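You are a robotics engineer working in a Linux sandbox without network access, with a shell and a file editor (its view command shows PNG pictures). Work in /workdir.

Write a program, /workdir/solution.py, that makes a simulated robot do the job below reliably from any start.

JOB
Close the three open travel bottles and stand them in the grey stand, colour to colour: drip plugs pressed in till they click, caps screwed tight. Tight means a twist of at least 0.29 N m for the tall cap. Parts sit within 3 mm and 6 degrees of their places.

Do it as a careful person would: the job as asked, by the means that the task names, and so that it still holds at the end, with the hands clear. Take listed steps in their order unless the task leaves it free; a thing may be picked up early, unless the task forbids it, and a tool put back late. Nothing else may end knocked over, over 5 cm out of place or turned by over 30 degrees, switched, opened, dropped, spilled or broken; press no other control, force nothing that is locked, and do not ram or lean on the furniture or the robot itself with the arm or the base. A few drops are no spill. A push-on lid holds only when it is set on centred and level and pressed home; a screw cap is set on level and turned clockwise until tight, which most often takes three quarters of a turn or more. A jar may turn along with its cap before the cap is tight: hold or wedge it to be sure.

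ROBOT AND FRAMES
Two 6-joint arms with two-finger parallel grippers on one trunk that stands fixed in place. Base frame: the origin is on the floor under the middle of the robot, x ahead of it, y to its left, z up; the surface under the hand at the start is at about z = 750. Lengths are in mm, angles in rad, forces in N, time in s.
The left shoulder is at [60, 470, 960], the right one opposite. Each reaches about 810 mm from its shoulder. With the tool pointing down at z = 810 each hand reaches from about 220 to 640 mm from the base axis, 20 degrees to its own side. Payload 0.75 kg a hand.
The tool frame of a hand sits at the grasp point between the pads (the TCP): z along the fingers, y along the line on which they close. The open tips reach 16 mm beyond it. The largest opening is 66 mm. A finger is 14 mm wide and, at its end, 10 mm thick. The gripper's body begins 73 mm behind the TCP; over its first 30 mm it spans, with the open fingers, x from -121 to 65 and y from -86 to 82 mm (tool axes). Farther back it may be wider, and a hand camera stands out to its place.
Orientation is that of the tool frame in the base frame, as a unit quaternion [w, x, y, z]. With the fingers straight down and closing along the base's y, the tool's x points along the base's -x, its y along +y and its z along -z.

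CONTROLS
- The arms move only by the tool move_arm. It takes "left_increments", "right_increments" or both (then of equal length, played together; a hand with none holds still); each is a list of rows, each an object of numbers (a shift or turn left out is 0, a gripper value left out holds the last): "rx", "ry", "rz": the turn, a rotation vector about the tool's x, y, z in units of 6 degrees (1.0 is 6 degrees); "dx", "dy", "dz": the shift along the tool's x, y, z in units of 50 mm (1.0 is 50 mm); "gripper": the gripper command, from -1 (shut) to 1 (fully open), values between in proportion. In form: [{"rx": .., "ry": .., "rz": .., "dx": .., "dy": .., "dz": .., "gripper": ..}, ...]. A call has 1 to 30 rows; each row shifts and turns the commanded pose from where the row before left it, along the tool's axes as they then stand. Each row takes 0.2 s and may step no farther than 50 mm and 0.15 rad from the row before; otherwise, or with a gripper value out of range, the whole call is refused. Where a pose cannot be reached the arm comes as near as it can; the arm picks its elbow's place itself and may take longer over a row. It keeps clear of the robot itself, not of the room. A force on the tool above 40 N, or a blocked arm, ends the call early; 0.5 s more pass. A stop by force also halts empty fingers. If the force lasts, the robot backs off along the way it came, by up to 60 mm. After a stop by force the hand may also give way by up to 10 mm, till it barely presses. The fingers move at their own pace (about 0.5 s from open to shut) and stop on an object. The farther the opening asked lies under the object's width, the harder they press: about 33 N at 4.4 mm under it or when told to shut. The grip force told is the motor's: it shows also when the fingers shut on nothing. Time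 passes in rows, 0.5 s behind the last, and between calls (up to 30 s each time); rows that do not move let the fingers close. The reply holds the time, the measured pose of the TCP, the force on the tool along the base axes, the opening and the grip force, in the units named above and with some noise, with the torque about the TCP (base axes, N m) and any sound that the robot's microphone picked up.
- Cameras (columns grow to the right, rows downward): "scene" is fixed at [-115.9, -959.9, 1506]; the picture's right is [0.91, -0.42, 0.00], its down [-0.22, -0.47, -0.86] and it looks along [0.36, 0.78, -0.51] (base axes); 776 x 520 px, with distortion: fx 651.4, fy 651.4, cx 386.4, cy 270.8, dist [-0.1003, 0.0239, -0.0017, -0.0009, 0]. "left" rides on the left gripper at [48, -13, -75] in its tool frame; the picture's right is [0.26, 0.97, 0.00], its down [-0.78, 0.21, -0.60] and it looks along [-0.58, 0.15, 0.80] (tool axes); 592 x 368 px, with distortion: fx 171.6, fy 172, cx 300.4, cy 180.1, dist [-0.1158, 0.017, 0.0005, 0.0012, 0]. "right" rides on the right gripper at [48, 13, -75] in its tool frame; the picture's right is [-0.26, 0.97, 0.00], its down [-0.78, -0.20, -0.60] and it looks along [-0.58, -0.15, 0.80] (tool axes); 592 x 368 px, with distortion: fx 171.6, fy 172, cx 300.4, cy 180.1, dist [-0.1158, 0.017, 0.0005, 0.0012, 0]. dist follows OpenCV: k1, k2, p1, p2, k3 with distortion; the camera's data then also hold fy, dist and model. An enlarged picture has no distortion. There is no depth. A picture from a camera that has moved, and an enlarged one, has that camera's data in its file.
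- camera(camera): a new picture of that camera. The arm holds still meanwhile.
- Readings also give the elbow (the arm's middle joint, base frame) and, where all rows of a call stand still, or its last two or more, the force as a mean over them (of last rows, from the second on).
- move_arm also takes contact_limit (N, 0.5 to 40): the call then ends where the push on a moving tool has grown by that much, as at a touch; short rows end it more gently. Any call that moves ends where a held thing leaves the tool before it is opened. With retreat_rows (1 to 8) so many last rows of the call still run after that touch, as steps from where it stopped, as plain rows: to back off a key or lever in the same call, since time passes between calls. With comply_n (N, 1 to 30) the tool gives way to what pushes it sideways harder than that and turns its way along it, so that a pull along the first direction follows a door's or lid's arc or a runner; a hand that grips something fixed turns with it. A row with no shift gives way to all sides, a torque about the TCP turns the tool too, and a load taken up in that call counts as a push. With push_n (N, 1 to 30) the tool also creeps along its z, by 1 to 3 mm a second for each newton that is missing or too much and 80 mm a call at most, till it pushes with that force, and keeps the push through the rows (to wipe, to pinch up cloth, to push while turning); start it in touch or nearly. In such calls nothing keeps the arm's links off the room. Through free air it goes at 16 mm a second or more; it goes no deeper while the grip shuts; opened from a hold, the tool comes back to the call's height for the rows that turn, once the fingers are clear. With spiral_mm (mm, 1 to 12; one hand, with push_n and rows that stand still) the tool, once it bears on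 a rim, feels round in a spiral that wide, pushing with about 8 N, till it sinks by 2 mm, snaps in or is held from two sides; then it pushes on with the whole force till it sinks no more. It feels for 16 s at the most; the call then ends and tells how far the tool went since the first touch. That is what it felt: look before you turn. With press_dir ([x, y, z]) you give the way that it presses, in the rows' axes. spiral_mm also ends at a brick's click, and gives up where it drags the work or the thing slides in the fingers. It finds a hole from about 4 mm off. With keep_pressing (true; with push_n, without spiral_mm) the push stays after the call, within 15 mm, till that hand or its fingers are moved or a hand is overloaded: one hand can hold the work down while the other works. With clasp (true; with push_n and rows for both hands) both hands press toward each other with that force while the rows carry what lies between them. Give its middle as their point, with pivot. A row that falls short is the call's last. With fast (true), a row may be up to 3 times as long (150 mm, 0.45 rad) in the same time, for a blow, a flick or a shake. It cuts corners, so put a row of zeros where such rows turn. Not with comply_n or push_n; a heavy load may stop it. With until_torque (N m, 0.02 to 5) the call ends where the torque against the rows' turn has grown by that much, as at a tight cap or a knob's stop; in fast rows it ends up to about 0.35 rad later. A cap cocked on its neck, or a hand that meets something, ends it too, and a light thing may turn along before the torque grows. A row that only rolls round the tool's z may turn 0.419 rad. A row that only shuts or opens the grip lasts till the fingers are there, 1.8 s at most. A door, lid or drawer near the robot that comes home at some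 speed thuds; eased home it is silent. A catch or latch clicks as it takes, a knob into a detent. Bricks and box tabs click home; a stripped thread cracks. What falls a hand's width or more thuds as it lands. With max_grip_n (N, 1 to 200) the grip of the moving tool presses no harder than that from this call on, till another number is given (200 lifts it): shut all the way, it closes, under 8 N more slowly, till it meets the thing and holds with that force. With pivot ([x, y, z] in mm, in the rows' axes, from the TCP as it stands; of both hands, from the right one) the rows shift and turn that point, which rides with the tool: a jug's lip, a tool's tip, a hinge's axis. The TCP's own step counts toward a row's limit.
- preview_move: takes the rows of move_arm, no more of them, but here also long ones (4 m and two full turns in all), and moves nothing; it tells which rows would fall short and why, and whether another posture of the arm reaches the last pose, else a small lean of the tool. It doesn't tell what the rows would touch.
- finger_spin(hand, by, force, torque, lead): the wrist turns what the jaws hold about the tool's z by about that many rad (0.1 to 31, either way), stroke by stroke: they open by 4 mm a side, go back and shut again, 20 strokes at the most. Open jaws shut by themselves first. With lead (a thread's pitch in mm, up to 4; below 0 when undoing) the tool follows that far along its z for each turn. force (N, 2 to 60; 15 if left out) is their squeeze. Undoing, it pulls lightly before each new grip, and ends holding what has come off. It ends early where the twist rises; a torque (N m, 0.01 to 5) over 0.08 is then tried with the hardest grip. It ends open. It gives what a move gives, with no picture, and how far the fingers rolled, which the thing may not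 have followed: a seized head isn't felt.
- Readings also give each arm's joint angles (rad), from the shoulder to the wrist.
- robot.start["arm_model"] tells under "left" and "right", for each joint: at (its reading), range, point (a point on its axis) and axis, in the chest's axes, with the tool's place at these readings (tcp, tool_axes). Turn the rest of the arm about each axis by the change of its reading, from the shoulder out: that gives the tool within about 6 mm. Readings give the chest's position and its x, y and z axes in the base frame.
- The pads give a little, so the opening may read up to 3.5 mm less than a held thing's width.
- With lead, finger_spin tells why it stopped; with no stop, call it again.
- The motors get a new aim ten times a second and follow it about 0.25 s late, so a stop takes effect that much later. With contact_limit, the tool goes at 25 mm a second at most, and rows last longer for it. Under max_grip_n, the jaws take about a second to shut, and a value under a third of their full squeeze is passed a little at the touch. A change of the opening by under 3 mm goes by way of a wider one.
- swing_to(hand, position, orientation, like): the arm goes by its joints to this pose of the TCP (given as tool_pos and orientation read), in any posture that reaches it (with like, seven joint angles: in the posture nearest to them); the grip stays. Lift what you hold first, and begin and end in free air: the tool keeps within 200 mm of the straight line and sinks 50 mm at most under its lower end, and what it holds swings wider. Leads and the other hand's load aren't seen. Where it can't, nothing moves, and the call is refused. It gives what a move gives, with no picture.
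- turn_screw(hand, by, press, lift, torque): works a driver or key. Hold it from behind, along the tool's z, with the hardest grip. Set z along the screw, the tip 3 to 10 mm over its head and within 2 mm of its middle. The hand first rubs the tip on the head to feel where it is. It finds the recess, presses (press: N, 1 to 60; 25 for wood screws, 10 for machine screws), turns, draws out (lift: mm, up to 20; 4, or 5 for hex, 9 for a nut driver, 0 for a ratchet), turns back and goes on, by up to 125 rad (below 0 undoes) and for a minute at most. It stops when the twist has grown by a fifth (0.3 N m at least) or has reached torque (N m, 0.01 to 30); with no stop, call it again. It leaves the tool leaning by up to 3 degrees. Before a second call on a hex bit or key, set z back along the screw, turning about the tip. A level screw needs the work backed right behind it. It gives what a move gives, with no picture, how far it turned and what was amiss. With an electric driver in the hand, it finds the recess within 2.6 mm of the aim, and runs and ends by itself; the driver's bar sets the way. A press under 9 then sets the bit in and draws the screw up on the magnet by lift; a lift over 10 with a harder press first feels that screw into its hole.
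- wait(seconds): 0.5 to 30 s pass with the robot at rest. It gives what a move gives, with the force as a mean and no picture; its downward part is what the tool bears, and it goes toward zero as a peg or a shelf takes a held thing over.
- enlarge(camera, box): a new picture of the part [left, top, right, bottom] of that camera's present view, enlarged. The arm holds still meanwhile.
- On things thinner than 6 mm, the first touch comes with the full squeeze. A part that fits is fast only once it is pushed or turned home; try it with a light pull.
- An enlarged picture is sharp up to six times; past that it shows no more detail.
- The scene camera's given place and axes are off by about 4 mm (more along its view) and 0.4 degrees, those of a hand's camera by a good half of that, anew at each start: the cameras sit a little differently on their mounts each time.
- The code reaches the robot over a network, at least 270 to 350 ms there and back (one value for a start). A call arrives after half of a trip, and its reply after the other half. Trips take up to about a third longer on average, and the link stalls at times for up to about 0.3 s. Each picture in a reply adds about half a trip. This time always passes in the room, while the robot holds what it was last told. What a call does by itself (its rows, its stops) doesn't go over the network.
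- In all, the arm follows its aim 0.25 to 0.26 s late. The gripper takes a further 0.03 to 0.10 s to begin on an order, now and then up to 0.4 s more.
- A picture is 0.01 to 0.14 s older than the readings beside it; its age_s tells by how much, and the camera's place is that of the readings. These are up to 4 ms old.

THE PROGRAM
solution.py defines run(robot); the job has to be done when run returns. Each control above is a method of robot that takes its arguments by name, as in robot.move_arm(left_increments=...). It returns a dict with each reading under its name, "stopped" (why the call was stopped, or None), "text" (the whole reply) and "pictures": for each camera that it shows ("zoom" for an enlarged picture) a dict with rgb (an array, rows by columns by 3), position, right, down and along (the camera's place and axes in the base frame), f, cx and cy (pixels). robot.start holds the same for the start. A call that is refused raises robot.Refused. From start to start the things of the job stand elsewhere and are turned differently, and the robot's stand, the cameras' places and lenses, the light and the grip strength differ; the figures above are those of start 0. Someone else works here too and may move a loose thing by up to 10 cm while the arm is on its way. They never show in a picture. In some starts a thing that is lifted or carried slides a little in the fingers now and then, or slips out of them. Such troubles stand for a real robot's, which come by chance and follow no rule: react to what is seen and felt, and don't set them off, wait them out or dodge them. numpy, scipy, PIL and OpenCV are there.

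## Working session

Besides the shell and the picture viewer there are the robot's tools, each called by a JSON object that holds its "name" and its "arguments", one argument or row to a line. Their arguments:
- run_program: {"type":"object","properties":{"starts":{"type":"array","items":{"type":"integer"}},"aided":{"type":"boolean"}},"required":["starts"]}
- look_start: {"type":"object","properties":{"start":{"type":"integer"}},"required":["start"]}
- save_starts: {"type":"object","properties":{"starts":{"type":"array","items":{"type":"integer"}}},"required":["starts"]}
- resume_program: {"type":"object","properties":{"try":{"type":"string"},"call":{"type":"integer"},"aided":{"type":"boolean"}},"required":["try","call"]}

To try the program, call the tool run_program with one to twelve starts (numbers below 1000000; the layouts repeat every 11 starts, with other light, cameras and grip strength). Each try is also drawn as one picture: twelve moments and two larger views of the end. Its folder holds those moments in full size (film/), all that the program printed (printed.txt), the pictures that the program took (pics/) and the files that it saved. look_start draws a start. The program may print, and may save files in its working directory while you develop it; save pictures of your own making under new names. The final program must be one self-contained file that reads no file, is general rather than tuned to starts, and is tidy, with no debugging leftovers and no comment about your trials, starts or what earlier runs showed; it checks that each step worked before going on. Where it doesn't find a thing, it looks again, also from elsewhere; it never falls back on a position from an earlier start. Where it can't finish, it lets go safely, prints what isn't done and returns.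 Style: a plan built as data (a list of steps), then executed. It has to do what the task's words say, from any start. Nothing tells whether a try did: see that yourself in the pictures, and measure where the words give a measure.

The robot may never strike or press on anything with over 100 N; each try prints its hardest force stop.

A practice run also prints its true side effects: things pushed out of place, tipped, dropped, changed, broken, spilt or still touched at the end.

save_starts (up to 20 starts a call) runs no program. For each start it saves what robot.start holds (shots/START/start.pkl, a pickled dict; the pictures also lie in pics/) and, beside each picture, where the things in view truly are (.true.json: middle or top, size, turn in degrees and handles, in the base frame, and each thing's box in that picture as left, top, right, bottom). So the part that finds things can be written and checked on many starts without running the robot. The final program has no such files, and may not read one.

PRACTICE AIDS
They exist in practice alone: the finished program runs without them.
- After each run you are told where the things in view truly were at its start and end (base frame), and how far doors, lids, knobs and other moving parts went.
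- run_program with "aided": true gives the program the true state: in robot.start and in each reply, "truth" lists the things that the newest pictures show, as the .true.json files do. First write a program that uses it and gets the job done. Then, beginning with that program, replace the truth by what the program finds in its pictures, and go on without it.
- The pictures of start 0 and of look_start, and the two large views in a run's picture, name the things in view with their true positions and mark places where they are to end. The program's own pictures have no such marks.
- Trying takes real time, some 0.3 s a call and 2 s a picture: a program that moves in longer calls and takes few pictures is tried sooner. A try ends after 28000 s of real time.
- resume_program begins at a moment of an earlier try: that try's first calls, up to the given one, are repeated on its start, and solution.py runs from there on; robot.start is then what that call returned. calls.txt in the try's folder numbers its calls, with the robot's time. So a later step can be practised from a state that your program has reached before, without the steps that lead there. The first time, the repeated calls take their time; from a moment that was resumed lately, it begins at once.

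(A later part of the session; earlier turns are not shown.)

```bash
cd /workdir/dev; cat p8_job.py y_debug.py h4.py d1.py off.py
```

```text
# ---------------------------------------------------------------- the job

@dataclass(frozen=True)
class Step:
    action: str
    subject: str
    words: str

    def __str__(self):
        return self.words.format(self.subject)


PREPARATION = [Step("find_stand", "", "find the stand"),
               *(Step("calibrate", side, "tie the {} hand and its camera to the stand") for side in SIDES),
               Step("find_parts", "", "find the bottles, plugs and caps")]
CLOSING = (("stand_bottle", "stand the {} bottle in its hole"),
           ("press_plug", "press the {} drip plug in till it clicks"),
           ("set_cap", "set the {} cap on its bottle"),
           ("screw_cap", "screw the {} cap tight"))
ATTEMPTS = 10


class Job:
    """The steps of the job. Each checks its result and may be begun again after a setback."""

    def __init__(self, robot):
        self.robot = robot
        self.arms = {side: Arm(robot, side) for side in SIDES}
        self.eyes = Eyes(robot, self.arms)
        self.room = self.handler = None
        self.clicked, self.tight = set(), set()

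    def closing_plan(self):
        """Bottle by bottle toward the farther arm, which holds each from the side that is still free."""
        holder = max(self.arms.values(), key=lambda arm: arm.distance_to(self.room.stand.centre))
        order = sorted(COLOURS, key=lambda colour: -holder.distance_to(self.room.stand.hole(colour)))
        return [Step(action, colour, words) for colour in order for action, words in CLOSING]

    def execute(self, plan):
        """Do the steps in turn and give those left undone; a failure ends the work on its bottle."""
        undone = []
        for step in plan:
            blocked = any(failed.subject not in COLOURS or failed.subject == step.subject for failed in undone)
            if blocked or not self.attempt(step):
                undone.append(step)
        return undone

    def attempt(self, step):
        for _ in range(ATTEMPTS):
            try:
                getattr(self, step.action)(step.subject)
                return True
            except (Setback, self.robot.Refused) as reason:
                print(f"Setback while trying to {step}: {reason}")
                self.free_hands()
        return False

    def free_hands(self):
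        """Put back what is still held, open the fingers and draw the hands away, the upper one first."""
        for _ in range(3 if self.handler else 0):
            try:
                for arm in sorted(self.arms.values(), key=lambda arm: -arm.pose[2, 3]):
                    self.free_hand(arm)
                for arm in sorted(self.arms.values(), key=lambda arm: -arm.pose[2, 3]):
                    self.eyes.mover.rest(arm)
                return
            except (Setback, self.robot.Refused) as reason:
                print(f"Setback while freeing the hands: {reason}")

    def free_hand(self, arm):
        arm.read(self.robot.wait(seconds=0.5))
        if not arm.holds_load():
            arm.load = None
        if arm.load and arm.retreat is None:
            self.handler.put_down(arm.origin)
        elif arm.load or arm.retreat is not None:
            self.handler.let_go(arm)

    # preparation

    def find_stand(self, _):
        self.eyes.find_stand()
        self.room, self.handler = self.eyes.room, Handler(self.eyes)

    def calibrate(self, side):
        self.eyes.calibrate(self.arms[side])

    def find_parts(self, _):
        self.eyes.search(itertools.product(PROFILES, COLOURS))

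    # closing a bottle

    def locate(self, kind, colour):
        if (kind, colour) not in self.room.parts:
            self.eyes.search([(kind, colour)])
        if (kind, colour) not in self.room.parts:
            raise Setback(f"the {colour} {kind} is not in sight")
        return self.room.parts[kind, colour]

    def fetch(self, kind, colour):
        self.eyes.review()
        self.locate(kind, colour)
        return self.handler.bring(kind, colour)

    def leave_seated(self, arm):
        left = self.handler.let_go(arm)
        if not self.room.is_seated(self.eyes.confirm(arm, left, 3, 0.03)):
            raise Setback(f"{left} does not sit in its place")

    def stand_bottle(self, colour):
        if not self.room.is_seated(self.locate("bottle", colour)):
            fitted = ["plug"] * (colour in self.clicked) + ["cap"] * (colour in self.tight)
            for kind in fitted:
                self.room.parts.pop((kind, colour), None)
            self.leave_seated(self.fetch("bottle", colour))
            for kind in fitted:
                self.room.note(self.room.seat(kind, colour))

    def press_plug(self, colour):
        self.stand_bottle(colour)
        if colour in self.clicked:
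            return
        plug = self.locate("plug", colour)
        in_neck = self.room.is_in_neck(plug)
        arm = self.handler.press_again(plug) if in_neck else self.fetch("plug", colour)
        if arm.heard_click():
            self.clicked.add(colour)
        self.leave_seated(arm)
        if colour not in self.clicked and not in_neck:
            raise Setback(f"{plug} did not click")
        self.clicked.add(colour)

    def set_cap(self, colour):
        if not self.room.is_seated(self.locate("cap", colour)):
            self.press_plug(colour)
            if not self.room.is_seated(self.locate("plug", colour)):
                self.clicked.discard(colour)
                raise Setback(f"the {colour} plug is not home")
            self.leave_seated(self.fetch("cap", colour))

    def screw_cap(self, colour):
        self.stand_bottle(colour)
        self.set_cap(colour)
        self.eyes.review()
        handler, parts = self.handler, self.room.parts
        move = handler.make_room(lambda: handler.planner.screwing(parts["bottle", colour], parts["cap", colour]))
        with handler.trying(move.first, move.second):
            handler.screw(move)
        self.tight.add(colour)
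        for arm in (move.second.arm, move.first.arm):
            handler.let_go(arm)
        cap = self.eyes.confirm(move.second.arm, parts["cap", colour].shifted(-UP * 2), 4, 0.03)
        if not self.room.is_in_line(cap) or cap.rise > -THREAD_DEPTH / 2:
            raise Setback(f"{cap} has not gone down square")
        for kind in ("bottle", "plug"):
            seat = self.room.seat(kind, colour)
            self.room.note(seat.shifted((cap.middle - seat.middle) * [1, 1, 0]))


def run(robot):
    job = Job(robot)
    undone = job.execute(PREPARATION)
    undone = undone + [Step("", "", "close the bottles")] if undone else job.execute(job.closing_plan())
    job.free_hands()
    for step in undone:
        print(f"Not done: {step}")
    if not undone:
        print("All three bottles are closed and stand in their holes.")


import pickle, time, traceback, functools, builtins
np.set_printoptions(suppress=True,precision=1,linewidth=250)
LOG=[]; G={}; _F=open('debug.txt','w')
def dbg(*a): builtins.print(f"[{G['robot'].n} {G['robot'].t:.0f}]",*a,file=_F,flush=True)
def print(*a): builtins.print(*a); dbg('PRINT',*a)
_init=View.__init__
def _vi(self,picture):
    _init(self,picture); self.raw=picture['rgb']; self.call=G['robot'].n
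View.__init__=_vi
def pack(view):
    return dict(jpg=cv2.imencode('.jpg',np.ascontiguousarray(view.raw),[1,95,cv2.IMWRITE_JPEG_SAMPLING_FACTOR,cv2.IMWRITE_JPEG_SAMPLING_FACTOR_444])[1],focal=view.focal,middle=view.middle,dist=view.dist,told=view.told,pose=view.pose,tool=view.tool,call=view.call)
def packs(sights): return [dict(view=pack(s.view),covers=s.covers,drift=s.drift) for s in sights]
def save(): pickle.dump(LOG,open('log.pkl','wb'))
class Spy:
    def __init__(s,r): s.r=r; s.start=r.start; s.Refused=r.Refused; s.n=0; s.t=0; s.truth=r.start.get('truth',[])
    def note(s,r):
        s.t=r.get('time',s.t)
        if r.get('pictures') and r.get('truth'): s.truth=r['truth']; to_true(np.zeros(3))
        if r.get('heard') or r.get('stopped'): dbg('   >>',r.get('heard') or '',r.get('stopped') or '')
    def __getattr__(s,k):
        f=getattr(s.r,k)
        def g(**kw):
            s.n+=1; r=f(**kw); s.note(r); return r
        return g
def truth_of(part):
    ts=[t for t in G['robot'].truth if (part.colour+'-banded' if part.kind=='bottle' else 'drip plug' if part.kind=='plug' else 'tall cap') in t['name']]
    return min(ts,key=lambda t:norm(t['centre']-to_true(part.middle))) if ts else None
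def to_true(p):
    t=[t for t in G['robot'].truth if t['name']=='bottle stand']
    if t and 'stand' not in G: G['stand']=np.array(t[0]['centre'][:2]+[STAND_Z],float)
    if 'stand' not in G or G.get('job') is None or G['job'].room is None: return p
    return G['stand']+rot_z(np.pi/2)@G['job'].room.stand.local(p)
def versus(part):
    t=truth_of(part); s=f'{part} at {part.middle} tilt {part.tilt/DEG:.1f} az {bearing(part.axis)/DEG:.0f}'
    return s if t is None else s+f" | err {to_true(part.middle)-t['centre']} tilt {t['tilt']} yaw {t['yaw']:.0f}"
def pk(p): return None if p is None else (p.kind,p.colour,p.pose)
def around(owner,name):
    def deco(f):
        old=getattr(owner,name); setattr(owner,name,lambda *a,**k:f(old,*a,**k))
    return deco
_rec=recognise
def recognise(kinds,colour,spot,floor,sights):
    part,score=_rec(kinds,colour,spot,floor,sights)
    dbg(f'  rec {spot} {score:.2f} n={len(sights)}',versus(part))
    LOG.append(dict(tag='rec',kinds=kinds,colour=colour,spot=spot,floor=floor,sights=packs(sights),pose=part.pose,kind=part.kind,score=score,truth=truth_of(part),mid=to_true(part.middle)))
    return part,score
@around(Eyes,'overview')
def _(old,self):
    o=old(self); LOG.append(dict(tag='overview',sights=packs([s for s,a in o]),stand=(self.room.stand.centre,self.room.stand.heading),parts=[pk(p) for p in self.room.parts.values()])); return o
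@around(Eyes,'search')
def _(old,self,wanted):
    wanted=list(wanted); dbg('SEARCH',wanted if len(wanted)<9 else 'all'); old(self,wanted)
    for k in wanted: dbg('   found',versus(self.room.parts[k]) if k in self.room.parts else f'NOT {k}')
@around(Eyes,'calibrate')
def _(old,self,arm):
    old(self,arm)
    dbg(arm.side,'n',len(arm.sightings),'zero',arm.true.zero*1000,'mount',gap(arm.told_mount,arm.mount)[:3],'err',np.array([norm(carry(arm.true.pose(j)@arm.mount@inverse(p),c)-c) for j,p,c,w in arm.sightings]))
@around(Eyes,'fit_from')
def _(old,self,arm,part,*a,**k):
    seen,sight=old(self,arm,part,*a,**k)
    dbg(f'  fit {arm.side[0]} {sight.share:.2f}',f'NONE {versus(part)}' if seen is None else f'd {seen.middle-part.middle} {versus(seen)}')
    LOG.append(dict(tag='fit',side=arm.side,sight=packs([sight])[0],prior=pk(part),seen=pk(seen),share=sight.share,truth=truth_of(seen or part),mid=to_true((seen or part).middle),width=arm.width))
    return seen,sight
_fp=fit_part
def fit_part(part,sights,*a,**k):
    r=_fp(part,sights,*a,**k); G.setdefault('fits',[]).append(sights[0].share); G['sight']=sights[0]; return r
@around(Eyes,'check_load')
def _(old,self,arm):
    before=arm.load; G['fits']=[]; old(self,arm); v=G['sight'].view
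    dbg(f'  load {max(G["fits"]):.2f}/{len(G["fits"])} dfoot {arm.load.foot-before.foot} dtilt {angle_between(arm.load.axis,before.axis)/DEG:.1f} w {arm.width}',versus(arm.load.moved(v.tool)))
    LOG.append(dict(tag='load',side=arm.side,sight=packs([G['sight']])[0],prior=pk(before.moved(v.tool)),seen=pk(arm.load.moved(v.tool)),share=max(G['fits']),truth=truth_of(arm.load.moved(v.tool)),mid=to_true(arm.load.moved(v.tool).middle),width=arm.width))
@around(Eyes,'find_seat')
def _(old,self,arm,*a):
    s=old(self,arm,*a); dbg('  seat',s.foot,'stand',self.room.stand.centre[:2],round(self.room.stand.heading/DEG,1)); return s
@around(Arm,'follow')
def _(old,self,path,learn=0.5,push=0.0):
    try: return old(self,path,learn,push)
    finally:
        e=gap(self.true.pose(path[-1]),self.pose); r=self.reply; o='left' if self.side=='right' else 'right'
        LOG.append(dict(tag='follow',side=self.side,call=G['robot'].n,target=path[-1],joints=self.joints,aim=self.aim,way=self.way.copy(),trim=self.trim,n=len(path),learn=learn,push=push,err=e))
        if G.get('verbose'): dbg(f'      go {self.side[0]} n{len(path)} z {self.pose[2,3]:.1f} e {e[:3]} {e[3:]/DEG} F {self.force}'+(f' push {push} M {self.moment[2]:.2f} other {r[o+"_moment"][2]:.2f} Fo {r[o+"_wrist_force"]}' if push else ''))
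@around(Arm,'shut')
def _(old,self):
    old(self); dbg('    shut',self.side[0],self.width,self.reply[self.side+'_gripper_force'])
for _n in ('close_in','line_up','sink','press','screw','let_go','put_down'):
    @around(Handler,_n)
    def _(old,self,*a,_n=_n):
        v=G.get('verbose'); G['verbose']=True; dbg('  go ',_n)
        try:
            r=old(self,*a)
            if _n=='screw': dbg('   screw ->',round(r/DEG))
            if _n in('line_up','sink','press'): dbg('  ',_n,'-> rise',round(a[0].carried.rise,1),'F',a[0].force,'off',(a[0].carried.foot-carry(a[1],a[0].load.foot))[:2] if len(a)>1 else '')
            return r
        finally: G['verbose']=v
for _n in ('toward_seat','aside','screwing'):
    @around(Planner,_n)
    def _(old,self,*a,_n=_n):
        m=old(self,*a); f,s=m.first,m.second
        dbg(f"PLAN {_n} {f.part} {f.arm.side} g{f.grip.slant/DEG:.0f}{'f' if f.grip.pose[1,1]<0 else ''} lean {np.arccos(-f.tool[2,2])/DEG:.0f} hd {bearing(f.tool[:3,2])/DEG:.0f} c {f.cost:.1f}+{s.cost:.1f} to {s.part.foot} g{s.grip.slant/DEG:.0f} sweep {m.sweep/DEG:.0f}",[str(b) for b in m.blockers]); return m
@around(Job,'attempt')
def _(old,self,step):
    G['job']=self; dbg('STEP',step); r=old(self,step); save(); return r
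_run=run
def run(robot):
    robot=G['robot']=Spy(robot)
    try: _run(robot)
    except Exception: print(traceback.format_exc())
    finally: save()
@around(Arm,'swing')
def _(old,self,joints):
    n=self.rows_played; d=abs(joints-self.joints).max(); r=old(self,joints)
    dbg('     swing',self.side[0],'ok' if r else 'REFUSED',n,f'd {d:.2f}',self.pose[:3,3],self.load or ''); return r
exec(open('d1.py').read().split("def sim")[0])
def state(run,call):
    L=loadlog(run); o=[e for e in L if e['tag']=='overview' and e['sights'][0]['view']['call']<=call][-1]
    room=Room(Stand(*o['stand'])); room.surveyed=True
    for p in o['parts']: room.note(Part(*p))
    arms={k:Arm(r,k) for k in SIDES}
    for side,a in arms.items():
        e=[e for e in L if e['tag']=='follow' and e['side']==side][-1]
        z=[l for l in open(f'/workdir/runs/{run}/debug.txt') if f'{side} n ' in l and 'zero' in l][0]
        a.true.zero=np.array(z.split('zero [')[1].split(']')[0].split(),float)/1000
        vs=[s['view'] for e in L if e['tag']=='overview' for s in [e['sights'][SIDES.index(side)]]]
        v=vs[0]; q=a.told.solve(v['told']@inverse(a.told_mount),0.1); a.true.base=v['tool']@inverse(a.true.pose(q))@a.true.base
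        a.joints=a.rest.copy()
    return room,arms,Planner(Mover(arms,room))
if __name__=='__main__':
  for run,call,c in(('014_start15',285,'green'),('014_start17',585,'blue')):
    room,arms,P=state(run,call)
    print(run,[a.true.shoulder for a in arms.values()],arms['left'].true.upper,arms['left'].true.fore,arms['left'].true.hand)
    for p in room.parts.values(): print('  ',p,p.middle.round(),round(p.tilt/DEG))
    b,cap=room.parts['bottle',c],room.parts['cap',c]
    for a in arms.values():
        for g in HOLDING_GRIPS:
            with room.without(b):
                for k in range(24):
                    x=P.reach(a,g,b.stood_up(),k*STROKE_STEP)
                    if x: print(a.side,round(g.slant/DEG),k,P.has_room(x,[x.above,blend(x.above,x.tool,.5),x.tool]),round(room.fixed_clearance(x.points),1),[str(p) for p in x.blockers],round(x.cost,1))
        print(a.side,[sorted(P.around(a,g,cap.stood_up())) for g in TURNING_GRIPS])
    try: print(desc(P.screwing(b,cap)))
    except Setback as e: print(e)
exec(open('off.py').read())
class Fake: pass
def layout(s,rng=None):
    seen=[]
    for f in glob.glob(f'../shots/{s}/pics/*.true.json')+glob.glob(f'../shots/{s+11}/pics/*.true.json'):
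        d=json.load(open(f)); d=d if isinstance(d,list) else d.get('things',d)
        for t in d:
            if not any(u['name']==t['name'] and norm(np.subtract(u['centre'],t['centre']))<5 for u in seen): seen.append(t)
    st=[t for t in seen if t['name']=='bottle stand'][0]
    room=Room(Stand(np.array(st['centre'][:2]+[STAND_Z],float),np.pi/2)); room.surveyed=True
    for kind,name in (('bottle','banded'),('plug','drip plug'),('cap','tall cap')):
        ts=sorted([t for t in seen if name in t['name']],key=lambda t:t['name']+str(t['centre']))
        cols=list(COLOURS) if rng is None else list(rng.permutation(COLOURS))
        for t,c in zip(ts,cols):
            if kind=='bottle': c=t['name'].split('-')[0]
            az=(t['yaw']-90)*DEG if rng is None else rng.uniform(0,7)
            ctr=np.array(t['centre'],float); p=resting(kind,str(c),ctr,room.level_at(ctr),t['tilt']*DEG,az)
            p=p.shifted((ctr-(p.points().min(0)+p.points().max(0))/2)*[1,1,t['tilt'] not in(0,90,117)])
            room.note(p)
    return room
r=Fake(); r.start=pickle.load(open('../shots/0/start.pkl','rb'))
def desc(m):
    a,b=m.first,m.second
    return f"{a.arm.side[0]} g{a.grip.slant/DEG:.0f}{'f' if a.grip.pose[1,1]<0 else ''} lean{np.arccos(-a.tool[2,2])/DEG:.0f} c{a.cost:.1f}+{b.cost:.1f}"
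def sim(s,rng=None):
    room=layout(s,rng); arms={k:Arm(r,k) for k in SIDES}
    for a in arms.values(): a.joints=a.rest.copy()
    M=Mover(arms,room); P=Planner(M); out=[]
    def do(m):
        a=m.first.arm; M.other(a).joints=M.other(a).rest
        q=a.solve(backed_off(m.first.tool,m.first.part))
        if M.route(a,a.joints,q,max(a.width,m.first.grip.opening)) is None: out.append('NOROUTE')
        a.width=m.first.grip.opening; room.note(m.second.part); a.joints=a.solve(backed_off(m.second.tool,m.second.part))
    def mk(plan,depth=0):
        for _ in range(4):
            m=plan()
            if not m.blockers: return m
            if depth>1: break
            key,kc=m.blockers[0].key,np.r_[m.first.points,m.second.points]
            sh=mk(lambda:P.aside(room.parts[key],kc),depth+1); out.append(f'ASIDE {key} {desc(sh)}'); do(sh)
        raise Setback('stay')
    holder=max(arms.values(),key=lambda a:a.distance_to(room.stand.centre))
    for c in sorted(COLOURS,key=lambda c:-holder.distance_to(room.stand.hole(c))):
        try:
            for kind in PROFILES:
                for _ in range(4):
                    t0=time.process_time(); m=mk(lambda:P.toward_seat(room.parts[kind,c])); do(m)
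                    out.append(f"{kind[0]}{'*' if m.first.part.tilt>1 else ''}: {desc(m)}"+(f' STOP t{m.second.part.tilt/DEG:.0f}' if room.is_loose(m.second.part) else '')+f' {time.process_time()-t0:.0f}s')
                    if not room.is_loose(m.second.part): break
            t0=time.process_time(); m=mk(lambda:P.screwing(room.parts['bottle',c],room.parts['cap',c])); h,w=m.first.arm,m.second.arm
            w.joints=w.rest; ok=M.route(h,h.joints,h.solve(m.first.above),50) is not None; h.joints=h.solve(m.first.tool); h.width=34
            ok2=M.route(w,w.joints,w.solve(m.second.above),50) is not None
            out.append(f"SCREW {desc(m)} hd{bearing(m.first.tool[:3,2])/DEG:.0f} q5 {h.joints[4]:.2f} w{m.second.grip.slant/DEG:.0f} sw{m.sweep/DEG:.0f} {'' if ok and ok2 else 'NOROUTE'} {time.process_time()-t0:.0f}s"); h.joints=h.rest; w.joints=w.rest
        except Setback as e: out.append(f'FAIL {e}')
        print(s,c,' | '.join(out),flush=True); out.clear()
if __name__=='__main__':
    for s in eval(sys.argv[1]): sim(s,None if len(sys.argv)<3 else np.random.default_rng(int(sys.argv[2])+s))
import glob,pickle,json,time,sys
for _f in sorted(glob.glob('/workdir/dev/p[0-9]*.py')): exec(compile(open(_f).read(),_f,'exec'))
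from PIL import Image
np.set_printoptions(suppress=True,precision=2,linewidth=200)
def mkview(d):
    T=d['told']; pic=dict(rgb=d['rgb'],f=d['focal'][0],fy=d['focal'][1],cx=d['middle'][0],cy=d['middle'][1],dist=d['dist'],position=T[:3,3],right=T[:3,0],down=T[:3,1],along=T[:3,2])
    v=View(pic); v.pose=d['pose']; v.tool=d['tool']; v.raw=d['rgb']; v.d=d; return v
def loadlog(run): return pickle.load(open(f'/workdir/runs/{run}/log.pkl','rb'))
def sheet(ims,cols,scale=1.0,out='/workdir/pics/a.png'):
    w=max(i.shape[1] for i in ims);h=max(i.shape[0] for i in ims); rows=(len(ims)+cols-1)//cols
    W=np.zeros((h*rows,w*cols,3),np.uint8)
    for k,i in enumerate(ims): W[h*(k//cols):h*(k//cols)+i.shape[0],w*(k%cols):w*(k%cols)+i.shape[1]]=i
    if scale!=1: W=cv2.resize(W,None,fx=scale,fy=scale,interpolation=cv2.INTER_AREA)
    Image.fromarray(W).save(out)
def dots(im,px,col=(255,255,0),r=1):
    for p in np.reshape(px,(-1,2)):
        if np.isfinite(p).all() and abs(p).max()<5000: cv2.circle(im,(int(p[0]*8),int(p[1]*8)),int(r*8),col,-1,cv2.LINE_AA,3)
def bright(im,g=0.55): return (255*(im/255.)**g).astype(np.uint8)
def unpack(d):
    d=dict(d); d['rgb']=cv2.imdecode(d['jpg'],1); return mkview(d)
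def unpacks(ss): return [Sight(unpack(s['view']),s['covers'],s['drift']) for s in ss]
def draw(view,part,im=None,col=(255,255,0)):
    im=bright(view.raw,.75).copy() if im is None else im
    px=band_outline(view,part)[1] if part.kind=='bottle' else outline(view,[carry(part.pose,s) for s in solids_of(part.kind)])[1]
    if part.kind=='bottle': dots(im,view.project(carry(part.pose,circle(24)*MOUTH[1]+UP*MOUTH[0])),(255,0,0))
    dots(im,px,col); return im
def fitsize(im,w=592): return cv2.resize(im,(w,int(im.shape[0]*w/im.shape[1])),interpolation=cv2.INTER_AREA)
```

```bash
cd /workdir/runs; ls; ls 014_start14 | head -20; ls 014_start14/film; grep -v " go \|swing\|  rec " 014_start21/debug.txt | cut -c1-220 | head -120
```

```text
002_start0
003_start0
004_start1
004_start16
004_start2
004_start9
005_start4
005_start7
006_start4
006_start7
007_start2
007_start5
008_start1
009_start12
010_start0
010_start7
011_start0
011_start1
011_start5
012_start1
013_start0
013_start1
013_start5
014_start13
014_start14
014_start15
014_start17
014_start18
014_start19
014_start20
014_start21
calls.txt
debug.txt
film
film.png
log.pkl
pics
printed.txt
solution.py
00_0s.png
01_88s.png
02_234s.png
03_399s.png
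04_614s.png
05_814s.png
06_1136s.png
07_1419s.png
08_1547s.png
09_1629s.png
10_1868s.png
11_2029s.png
[0 0] STEP find the stand
[3 4] STEP tie the left hand and its camera to the stand
[29 61] left n 9 zero [  1.8   0.2  -3.3 -54.5  25.6  36.7] mount [ 0.3  1.2 -2.3] err [0.3 0.2 0.4 0.5 0.4 0.5 0.5 0.1 0.5]
[29 61] STEP tie the right hand and its camera to the stand
[60 130] right n 8 zero [ -1.7 -13.1  19.4  40.2  18.  -19.5] mount [-2.2 -1.7  4.9] err [0.3 0.7 0.8 0.6 1.3 1.5 0.6 0.4]
[60 130] STEP find the bottles, plugs and caps
[60 130] SEARCH all
[103 142]    found the blue bottle at [ 589.8 -106.3  796. ] tilt 0.0 az 0 | err [ 0.1 -0.8  0. ] tilt 0 yaw -132
[103 142]    found the pink bottle at [531.1 231.4 802. ] tilt 0.0 az 0 | err [0.4 0.  0. ] tilt 0 yaw 144
[103 142]    found the green bottle at [536.6  79.3 800.9] tilt 0.2 az 25 | err [ 0.4 -0.1 -1.1] tilt 0 yaw 129
[103 142]    found the blue plug at [ 411.6 -109.9  759. ] tilt 118.4 az -89 | err [ 0.8 -1.9  0. ] tilt 117 yaw -34
[103 142]    found the pink plug at [515.7 177.6 767.5] tilt 0.0 az 0 | err [1.9 0.2 0.5] tilt 0 yaw 97
[103 142]    found the green plug at [ 495.9 -102.3  759.1] tilt 120.7 az -89 | err [ 1.2 -1.6  0.1] tilt 117 yaw -17
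[103 142]    found the blue cap at [460.9  22.2 772.4] tilt 0.0 az 0 | err [ 1.6 -1.   0.4] tilt 0 yaw 98
[103 142]    found the pink cap at [463.2  95.6 772.4] tilt 0.0 az 0 | err [ 2.1 -0.6  0.4] tilt 0 yaw 67
[103 142]    found the green cap at [312.5  29.9 771.1] tilt 0.4 az -130 | err [ 0.2 -0.8 -0.9] tilt 0 yaw -57
[103 142] STEP stand the blue bottle in its hole
[106 142] PLAN toward_seat the blue bottle right g55 lean 55 hd -15 c 0.5+1.3 to [393.8 201.  762. ] g55 sweep 0 []
[110 188]   fit r 0.86 d [0.3 0.1 0.1] the blue bottle at [ 590.  -106.2  796.1] tilt 0.3 az -23 | err [ 0.3 -0.8  0.1] tilt 0 yaw -132
[112 190]   fit r 0.96 d [0.8 0.  0.2] the blue bottle at [ 590.9 -106.2  796.2] tilt 0.5 az -0 | err [ 1.2 -0.8  0.2] tilt 0 yaw -132
[115 195]     shut r 34.1 33.0
[122 208]   load 0.86/1 dfoot [ 1.2 -0.  -0.7] dtilt 0.9 w 34.1 the blue bottle at [392.3 202.1 848.8] tilt 0.9 az 77 | err [1.6 1.1 0.8] tilt 0 yaw -42
[123 208]   seat [395.3 202.3 762. ] stand [395.2 142.3] 90.0
[138 230]    line_up -> rise 18.9 F [-1.3 -0.7  1.9] off [-1.5 -0.9]
[144 238]    sink -> rise 0.6 F [-0.6 -1.7  3.5] off [0.3 0.4]
[148 243]   fit r 0.75 d [0.7 0.3 0. ] the blue bottle at [395.8 202.4 808.6] tilt 0.6 az -122 | err [ 0.5 -0.8  0.6] tilt 0 yaw -42
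[148 243] STEP press the blue drip plug in till it clicks
[151 243] PLAN toward_seat the blue plug right g81f lean 37 hd 91 c 0.5+1.2 to [395.8 202.4 846. ] g81 sweep 0 []
[157 256]   fit r 1.00 d [-2.   2.  -1.1] the blue plug at [ 409.6 -107.8  758. ] tilt 117.1 az -90 | err [-1.6 -1.1 -1. ] tilt 117 yaw -34
[160 260]   fit r 1.00 d [ 0.3 -0.   0.2] the blue plug at [ 409.9 -107.9  758.2] tilt 116.9 az -90 | err [-1.2 -1.1 -0.8] tilt 117 yaw -34
[163 264]     shut r 20.9 32.8
[163 264] PRINT Setback while trying to press the blue drip plug in till it clicks: the fingers did not close on the blue plug
[173 278] PLAN toward_seat the blue plug right g81f lean 36 hd 90 c 0.8+1.5 to [395.8 202.4 846. ] g81 sweep 0 []
[176 290]   fit r 0.97 d [-0.9  0.4 -0.3] the blue plug at [ 409.  -107.5  758. ] tilt 117.0 az -81 | err [-1.2 -0.7 -1. ] tilt 117 yaw -57
[178 293]   fit r 1.00 d [0.1 0.  0.3] the blue plug at [ 409.1 -107.4  758.2] tilt 116.9 az -81 | err [-1.  -0.7 -0.8] tilt 117 yaw -57
[181 297]     shut r 0.0 25.7
[181 297] PRINT Setback while trying to press the blue drip plug in till it clicks: the fingers did not close on the blue plug
[191 311] SEARCH [('plug', 'blue')]
[200 322]    found the blue plug at [ 475.5 -109.3  759. ] tilt 118.4 az -149 | err [ 0.4 -2.5  0. ] tilt 118 yaw -83
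[200 322] PLAN toward_seat the blue plug right g90 lean 28 hd 31 c 1.2+0.2 to [395.8 202.4 846. ] g90 sweep 0 []
[205 340]   fit r 1.00 d [-2.2  1.  -0.6] the blue plug at [ 473.3 -108.3  758.4] tilt 117.7 az -149 | err [-1.8 -1.5 -0.6] tilt 118 yaw -83
[207 343]   fit r 0.98 d [0.1 0.2 0.2] the blue plug at [ 473.5 -108.   758.6] tilt 117.7 az -149 | err [-1.7 -1.3 -0.4] tilt 118 yaw -83
[210 347]     shut r 11.4 32.9
[221 365] PRINT Setback while trying to press the blue drip plug in till it clicks: the right arm has no clear way
[224 370]   load 0.68/7 dfoot [ 3.  -0.6  1.3] dtilt 0.7 w 11.3 the blue plug at [ 475.8 -106.6  792.3] tilt 117.5 az -150 | err [-2.3 -0.8 -1.7] tilt 116 yaw -75
[230 379]   fit r 1.00 d [ 2.3 -3.2 -0.7] the blue plug at [ 475.5 -110.   758.5] tilt 117.6 az -158 | err [-1.6 -1.2 -0.5] tilt 118 yaw -74
[238 393] PLAN toward_seat the blue plug right g72f lean 46 hd 22 c 0.8+1.3 to [395.8 202.4 846. ] g72 sweep 0 []
[243 409]   fit r 1.00 d [ 1.7 -1.8  0.2] the blue plug at [ 477.2 -111.8  758.7] tilt 117.8 az -158 | err [ 0.1 -3.  -0.3] tilt 118 yaw -74
[245 411]   fit r 1.00 d [0.2 0.1 0.3] the blue plug at [ 477.4 -111.6  759. ] tilt 117.5 az -158 | err [ 0.2 -2.9 -0. ] tilt 118 yaw -74
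[248 416]     shut r 20.6 32.8
[248 416] PRINT Setback while trying to press the blue drip plug in till it clicks: the fingers did not close on the blue plug
[259 433] PLAN toward_seat the blue plug right g81 lean 37 hd 22 c 1.3+0.6 to [395.8 202.4 846. ] g81 sweep 0 []
[264 449]   fit r 1.00 d [-2.7  2.3 -0.8] the blue plug at [ 474.7 -109.3  758.2] tilt 117.0 az -158 | err [-2.4 -0.5 -0.8] tilt 117 yaw -74
[267 452]   fit r 0.99 d [ 0.1 -0.1  0. ] the blue plug at [ 474.8 -109.4  758.2] tilt 117.0 az -158 | err [-2.3 -0.6 -0.8] tilt 117 yaw -74
[270 457]     shut r 0.1 25.6
[270 457] PRINT Setback while trying to press the blue drip plug in till it clicks: the fingers did not close on the blue plug
[282 477] SEARCH [('plug', 'green')]
[291 487]    found the green plug at [ 510.9 -112.7  759. ] tilt 118.2 az -158 | err [-0.3 -1.9  0. ] tilt 118 yaw 64
[291 487] PLAN toward_seat the blue plug right g72f lean 45 hd 22 c 1.2+1.6 to [395.8 202.4 846. ] g72 sweep 0 []
[296 516]   fit r 0.41 NONE the blue plug at [ 474.8 -109.4  758.2] tilt 117.0 az -158 | err [-12.3  -6.6  -0.8] tilt 118 yaw -133
[296 516] PRINT Setback while trying to press the blue drip plug in till it clicks: the blue plug is not where it was
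[302 531] SEARCH [('plug', 'blue')]
[311 540]    found the blue plug at [ 487.3 -104.6  759.2] tilt 120.9 az -97 | err [ 0.1 -1.9  0.2] tilt 118 yaw -133
[314 540] PLAN toward_seat the blue plug right g81f lean 40 hd 83 c 6.0+1.8 to [395.8 202.4 846. ] g81 sweep 0 ['the green plug']
[314 540] PLAN aside the green plug right g117f lean 13 hd -67 c 1.7+0.0 to [ 309.7 -111.1  764.2] g117 sweep 0 []
[318 566]   fit r 0.93 d [ 1.   1.5 -1.5] the green plug at [ 511.9 -111.2  757.5] tilt 116.5 az -159 | err [ 0.7 -0.4 -1.5] tilt 118 yaw 64
[318 566] PRINT Setback while trying to press the blue drip plug in till it clicks: the right arm cannot reach [ 515. -105.  782.]
[322 572] PRINT Setback while freeing the hands: the right arm cannot reach [ 515. -101.  806.]
[328 579] PLAN toward_seat the blue plug right g81f lean 40 hd 83 c 6.0+1.8 to [395.8 202.4 846. ] g81 sweep 0 ['the green plug']
[328 579] PLAN aside the green plug right g117f lean 1 hd -159 c 1.6+0.3 to [ 309.7 -111.1  764.2] g117 sweep 0 []
[330 600]   fit r 0.87 d [-0.6 -0.  -1.4] the green plug at [ 511.3 -111.3  756.2] tilt 115.5 az -159 | err [ 0.2 -0.5 -2.8] tilt 118 yaw 64
[332 602]   fit r 0.99 d [-0.2  0.2  1.3] the green plug at [ 511.1 -111.   757.5] tilt 115.5 az -159 | err [-0.  -0.3 -1.5] tilt 118 yaw 64
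[335 607]     shut r 20.8 32.8
[340 617]   load 0.95/1 dfoot [ 0.4  0.1 -2.3] dtilt 1.0 w 20.8 the green plug at [ 305.1 -119.3  795.8] tilt 118.1 az -124 | err [-1.1 -1.6 -1.2] tilt 119 yaw 78
[346 625]   fit r 0.83 d [ 0.7  0.3 -1.1] the green plug at [ 304.2 -120.1  756.4] tilt 115.9 az -125 | err [-1.  -1.4 -2.6] tilt 117 yaw 79
[346 625] PLAN toward_seat the blue plug right g81f lean 40 hd 83 c 1.0+1.8 to [395.8 202.4 846. ] g81 sweep 0 []
[349 643]   fit r 1.00 d [-1.   1.3 -1. ] the blue plug at [ 486.3 -103.3  758.2] tilt 117.5 az -98 | err [-0.9 -0.6 -0.8] tilt 118 yaw -133
[351 645]   fit r 1.00 d [ 0.  -0.1  0.5] the blue plug at [ 486.3 -103.4  758.7] tilt 117.3 az -98 | err [-0.9 -0.6 -0.3] tilt 118 yaw -133
[354 650]     shut r 0.1 25.5
[354 650] PRINT Setback while trying to press the blue drip plug in till it clicks: the fingers did not close on the blue plug
[355 652]    >> thud, thud 
[365 665] SEARCH [('plug', 'blue')]
[410 722]    found NOT ('plug', 'blue')
[410 722] SEARCH [('plug', 'blue')]
[453 772]    found NOT ('plug', 'blue')
[453 772] PRINT Setback while trying to press the blue drip plug in till it clicks: the blue plug is not in sight
[457 787] SEARCH [('plug', 'blue')]
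[501 839]    found NOT ('plug', 'blue')
[501 839] PRINT Setback while trying to press the blue drip plug in till it clicks: the blue plug is not in sight
[505 852] STEP stand the pink bottle in its hole
[508 852] PLAN toward_seat the pink bottle left g0 lean 0 hd -30 c 0.0+0.0 to [395.2 142.3 762. ] g0 sweep 0 []
[511 861]   fit l 1.00 d [-0.3  0.4 -0.5] the pink bottle at [530.8 231.8 801.5] tilt 0.3 az 12 | err [-1.5 -0.4 -0.5] tilt 0 yaw 144
[513 864]   fit l 1.00 d [ 0.2 -0.1  0.1] the pink bottle at [531.  231.8 801.6] tilt 0.5 az 10 | err [-1.3 -0.4 -0.4] tilt 0 yaw 144
[516 869]     shut l 34.0 32.7
[520 875]   load 1.00/1 dfoot [0.1 0.1 0.2] dtilt 0.2 w 34.0 the pink bottle at [393.9 142.1 851.6] tilt 0.4 az -52 | err [-1.3 -1.1  0.6] tilt 0 yaw 113
[521 875]   seat [394.2 140.7 762. ] stand [394.2 140.7] 90.1
[526 883]    line_up -> rise 24.4 F [1.1 0.7 0.4] off [0.5 0.2]
[533 892]    sink -> rise -0.5 F [-2.   1.9 13.1] off [ 1.  -0.9]
[537 897]   fit l 0.91 d [0.1 0.4 0.4] the pink bottle at [395.1 140.2 808. ] tilt 0.2 az -36 | err [ 0.9  0.5 -0. ] tilt 0 yaw 113
[537 897] STEP press the pink drip plug in till it clicks
[540 897] PLAN toward_seat the pink plug left g0 lean 0 hd -30 c 0.0+0.7 to [395.1 140.2 846. ] g0 sweep 0 []
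[544 907]   fit l 1.00 d [-1.8 -0.1 -0.3] the pink plug at [513.9 177.5 767.2] tilt 0.1 az 57 | err [-0.3  0.7  0.2] tilt 0 yaw 97
[546 909]   fit l 1.00 d [ 0.2  0.1 -0.3] the pink plug at [514.1 177.6 766.9] tilt 0.2 az 116 | err [-0.1  0.7 -0.1] tilt 0 yaw 97
[549 913]    >> thud 
[549 913]     shut l 11.2 33.1
[552 918]   load 0.93/1 dfoot [-1.   0.  -0.2] dtilt 0.2 w 11.2 the pink plug at [410.6 129.4 896.8] tilt 0.2 az -155 | err [ 0.3 -0.3 -0.2] tilt 1 yaw 80
[553 918]   fit l 0.92 d [ 0.5 -0.6  0. ] the pink bottle at [394.7 140.1 808. ] tilt 0.3 az -11 | err [0.5 0.4 0. ] tilt 0 yaw 113
[553 918]   seat [394.7 140.1 846. ] stand [394.2 140.7] 90.1
[558 926]    line_up -> rise 10.8 F [ 1.3 -0.2  0.5] off [ 0.  -0.3]
[562 931]    >> snap 
[562 931]    sink -> rise -0.7 F [-0.2  1.3 12.2] off [ 1.4 -1.7]
[562 931]    press -> rise -0.7 F [-0.2  1.3 12.2] off 
[566 935]   fit l 1.00 d [-1.2  2.1  1.4] the pink plug at [394.9 140.5 858.3] tilt 0.2 az 76 | err [-0.3  0.8  0.3] tilt 0 yaw 80
[566 935] STEP set the pink cap on its bottle
[569 935] PLAN toward_seat the pink cap left g0 lean 0 hd -30 c 0.0+0.0 to [394.7 140.1 843. ] g0 sweep 0 []
[572 943]   fit l 0.88 d [-1.6  0.6 -0.8] the pink cap at [461.6  96.2 771.6] tilt 0.8 az 144 | err [ 0.3  0.4 -0.4] tilt 0 yaw 67
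[575 947]   fit l 0.87 d [ 0.  -0.2  0.1] the pink cap at [461.6  95.9 771.8] tilt 0.8 az 143 | err [ 0.3  0.2 -0.2] tilt 0 yaw 67
[578 951]     shut l 27.7 33.0
[582 958]   load 1.00/1 dfoot [ 0.   0.  -0.6] dtilt 0.3 w 27.4 the pink cap at [412.2 129.7 904.2] tilt 0.5 az -171 | err [ 0.9 -0.   0.2] tilt 0 yaw 55
[583 958]   fit l 0.97 d [ 0.6 -0.   0.1] the pink plug at [395.3 140.1 857.6] tilt 0.1 az 62 | err [ 0.1  0.4 -0.4] tilt 0 yaw 80
```

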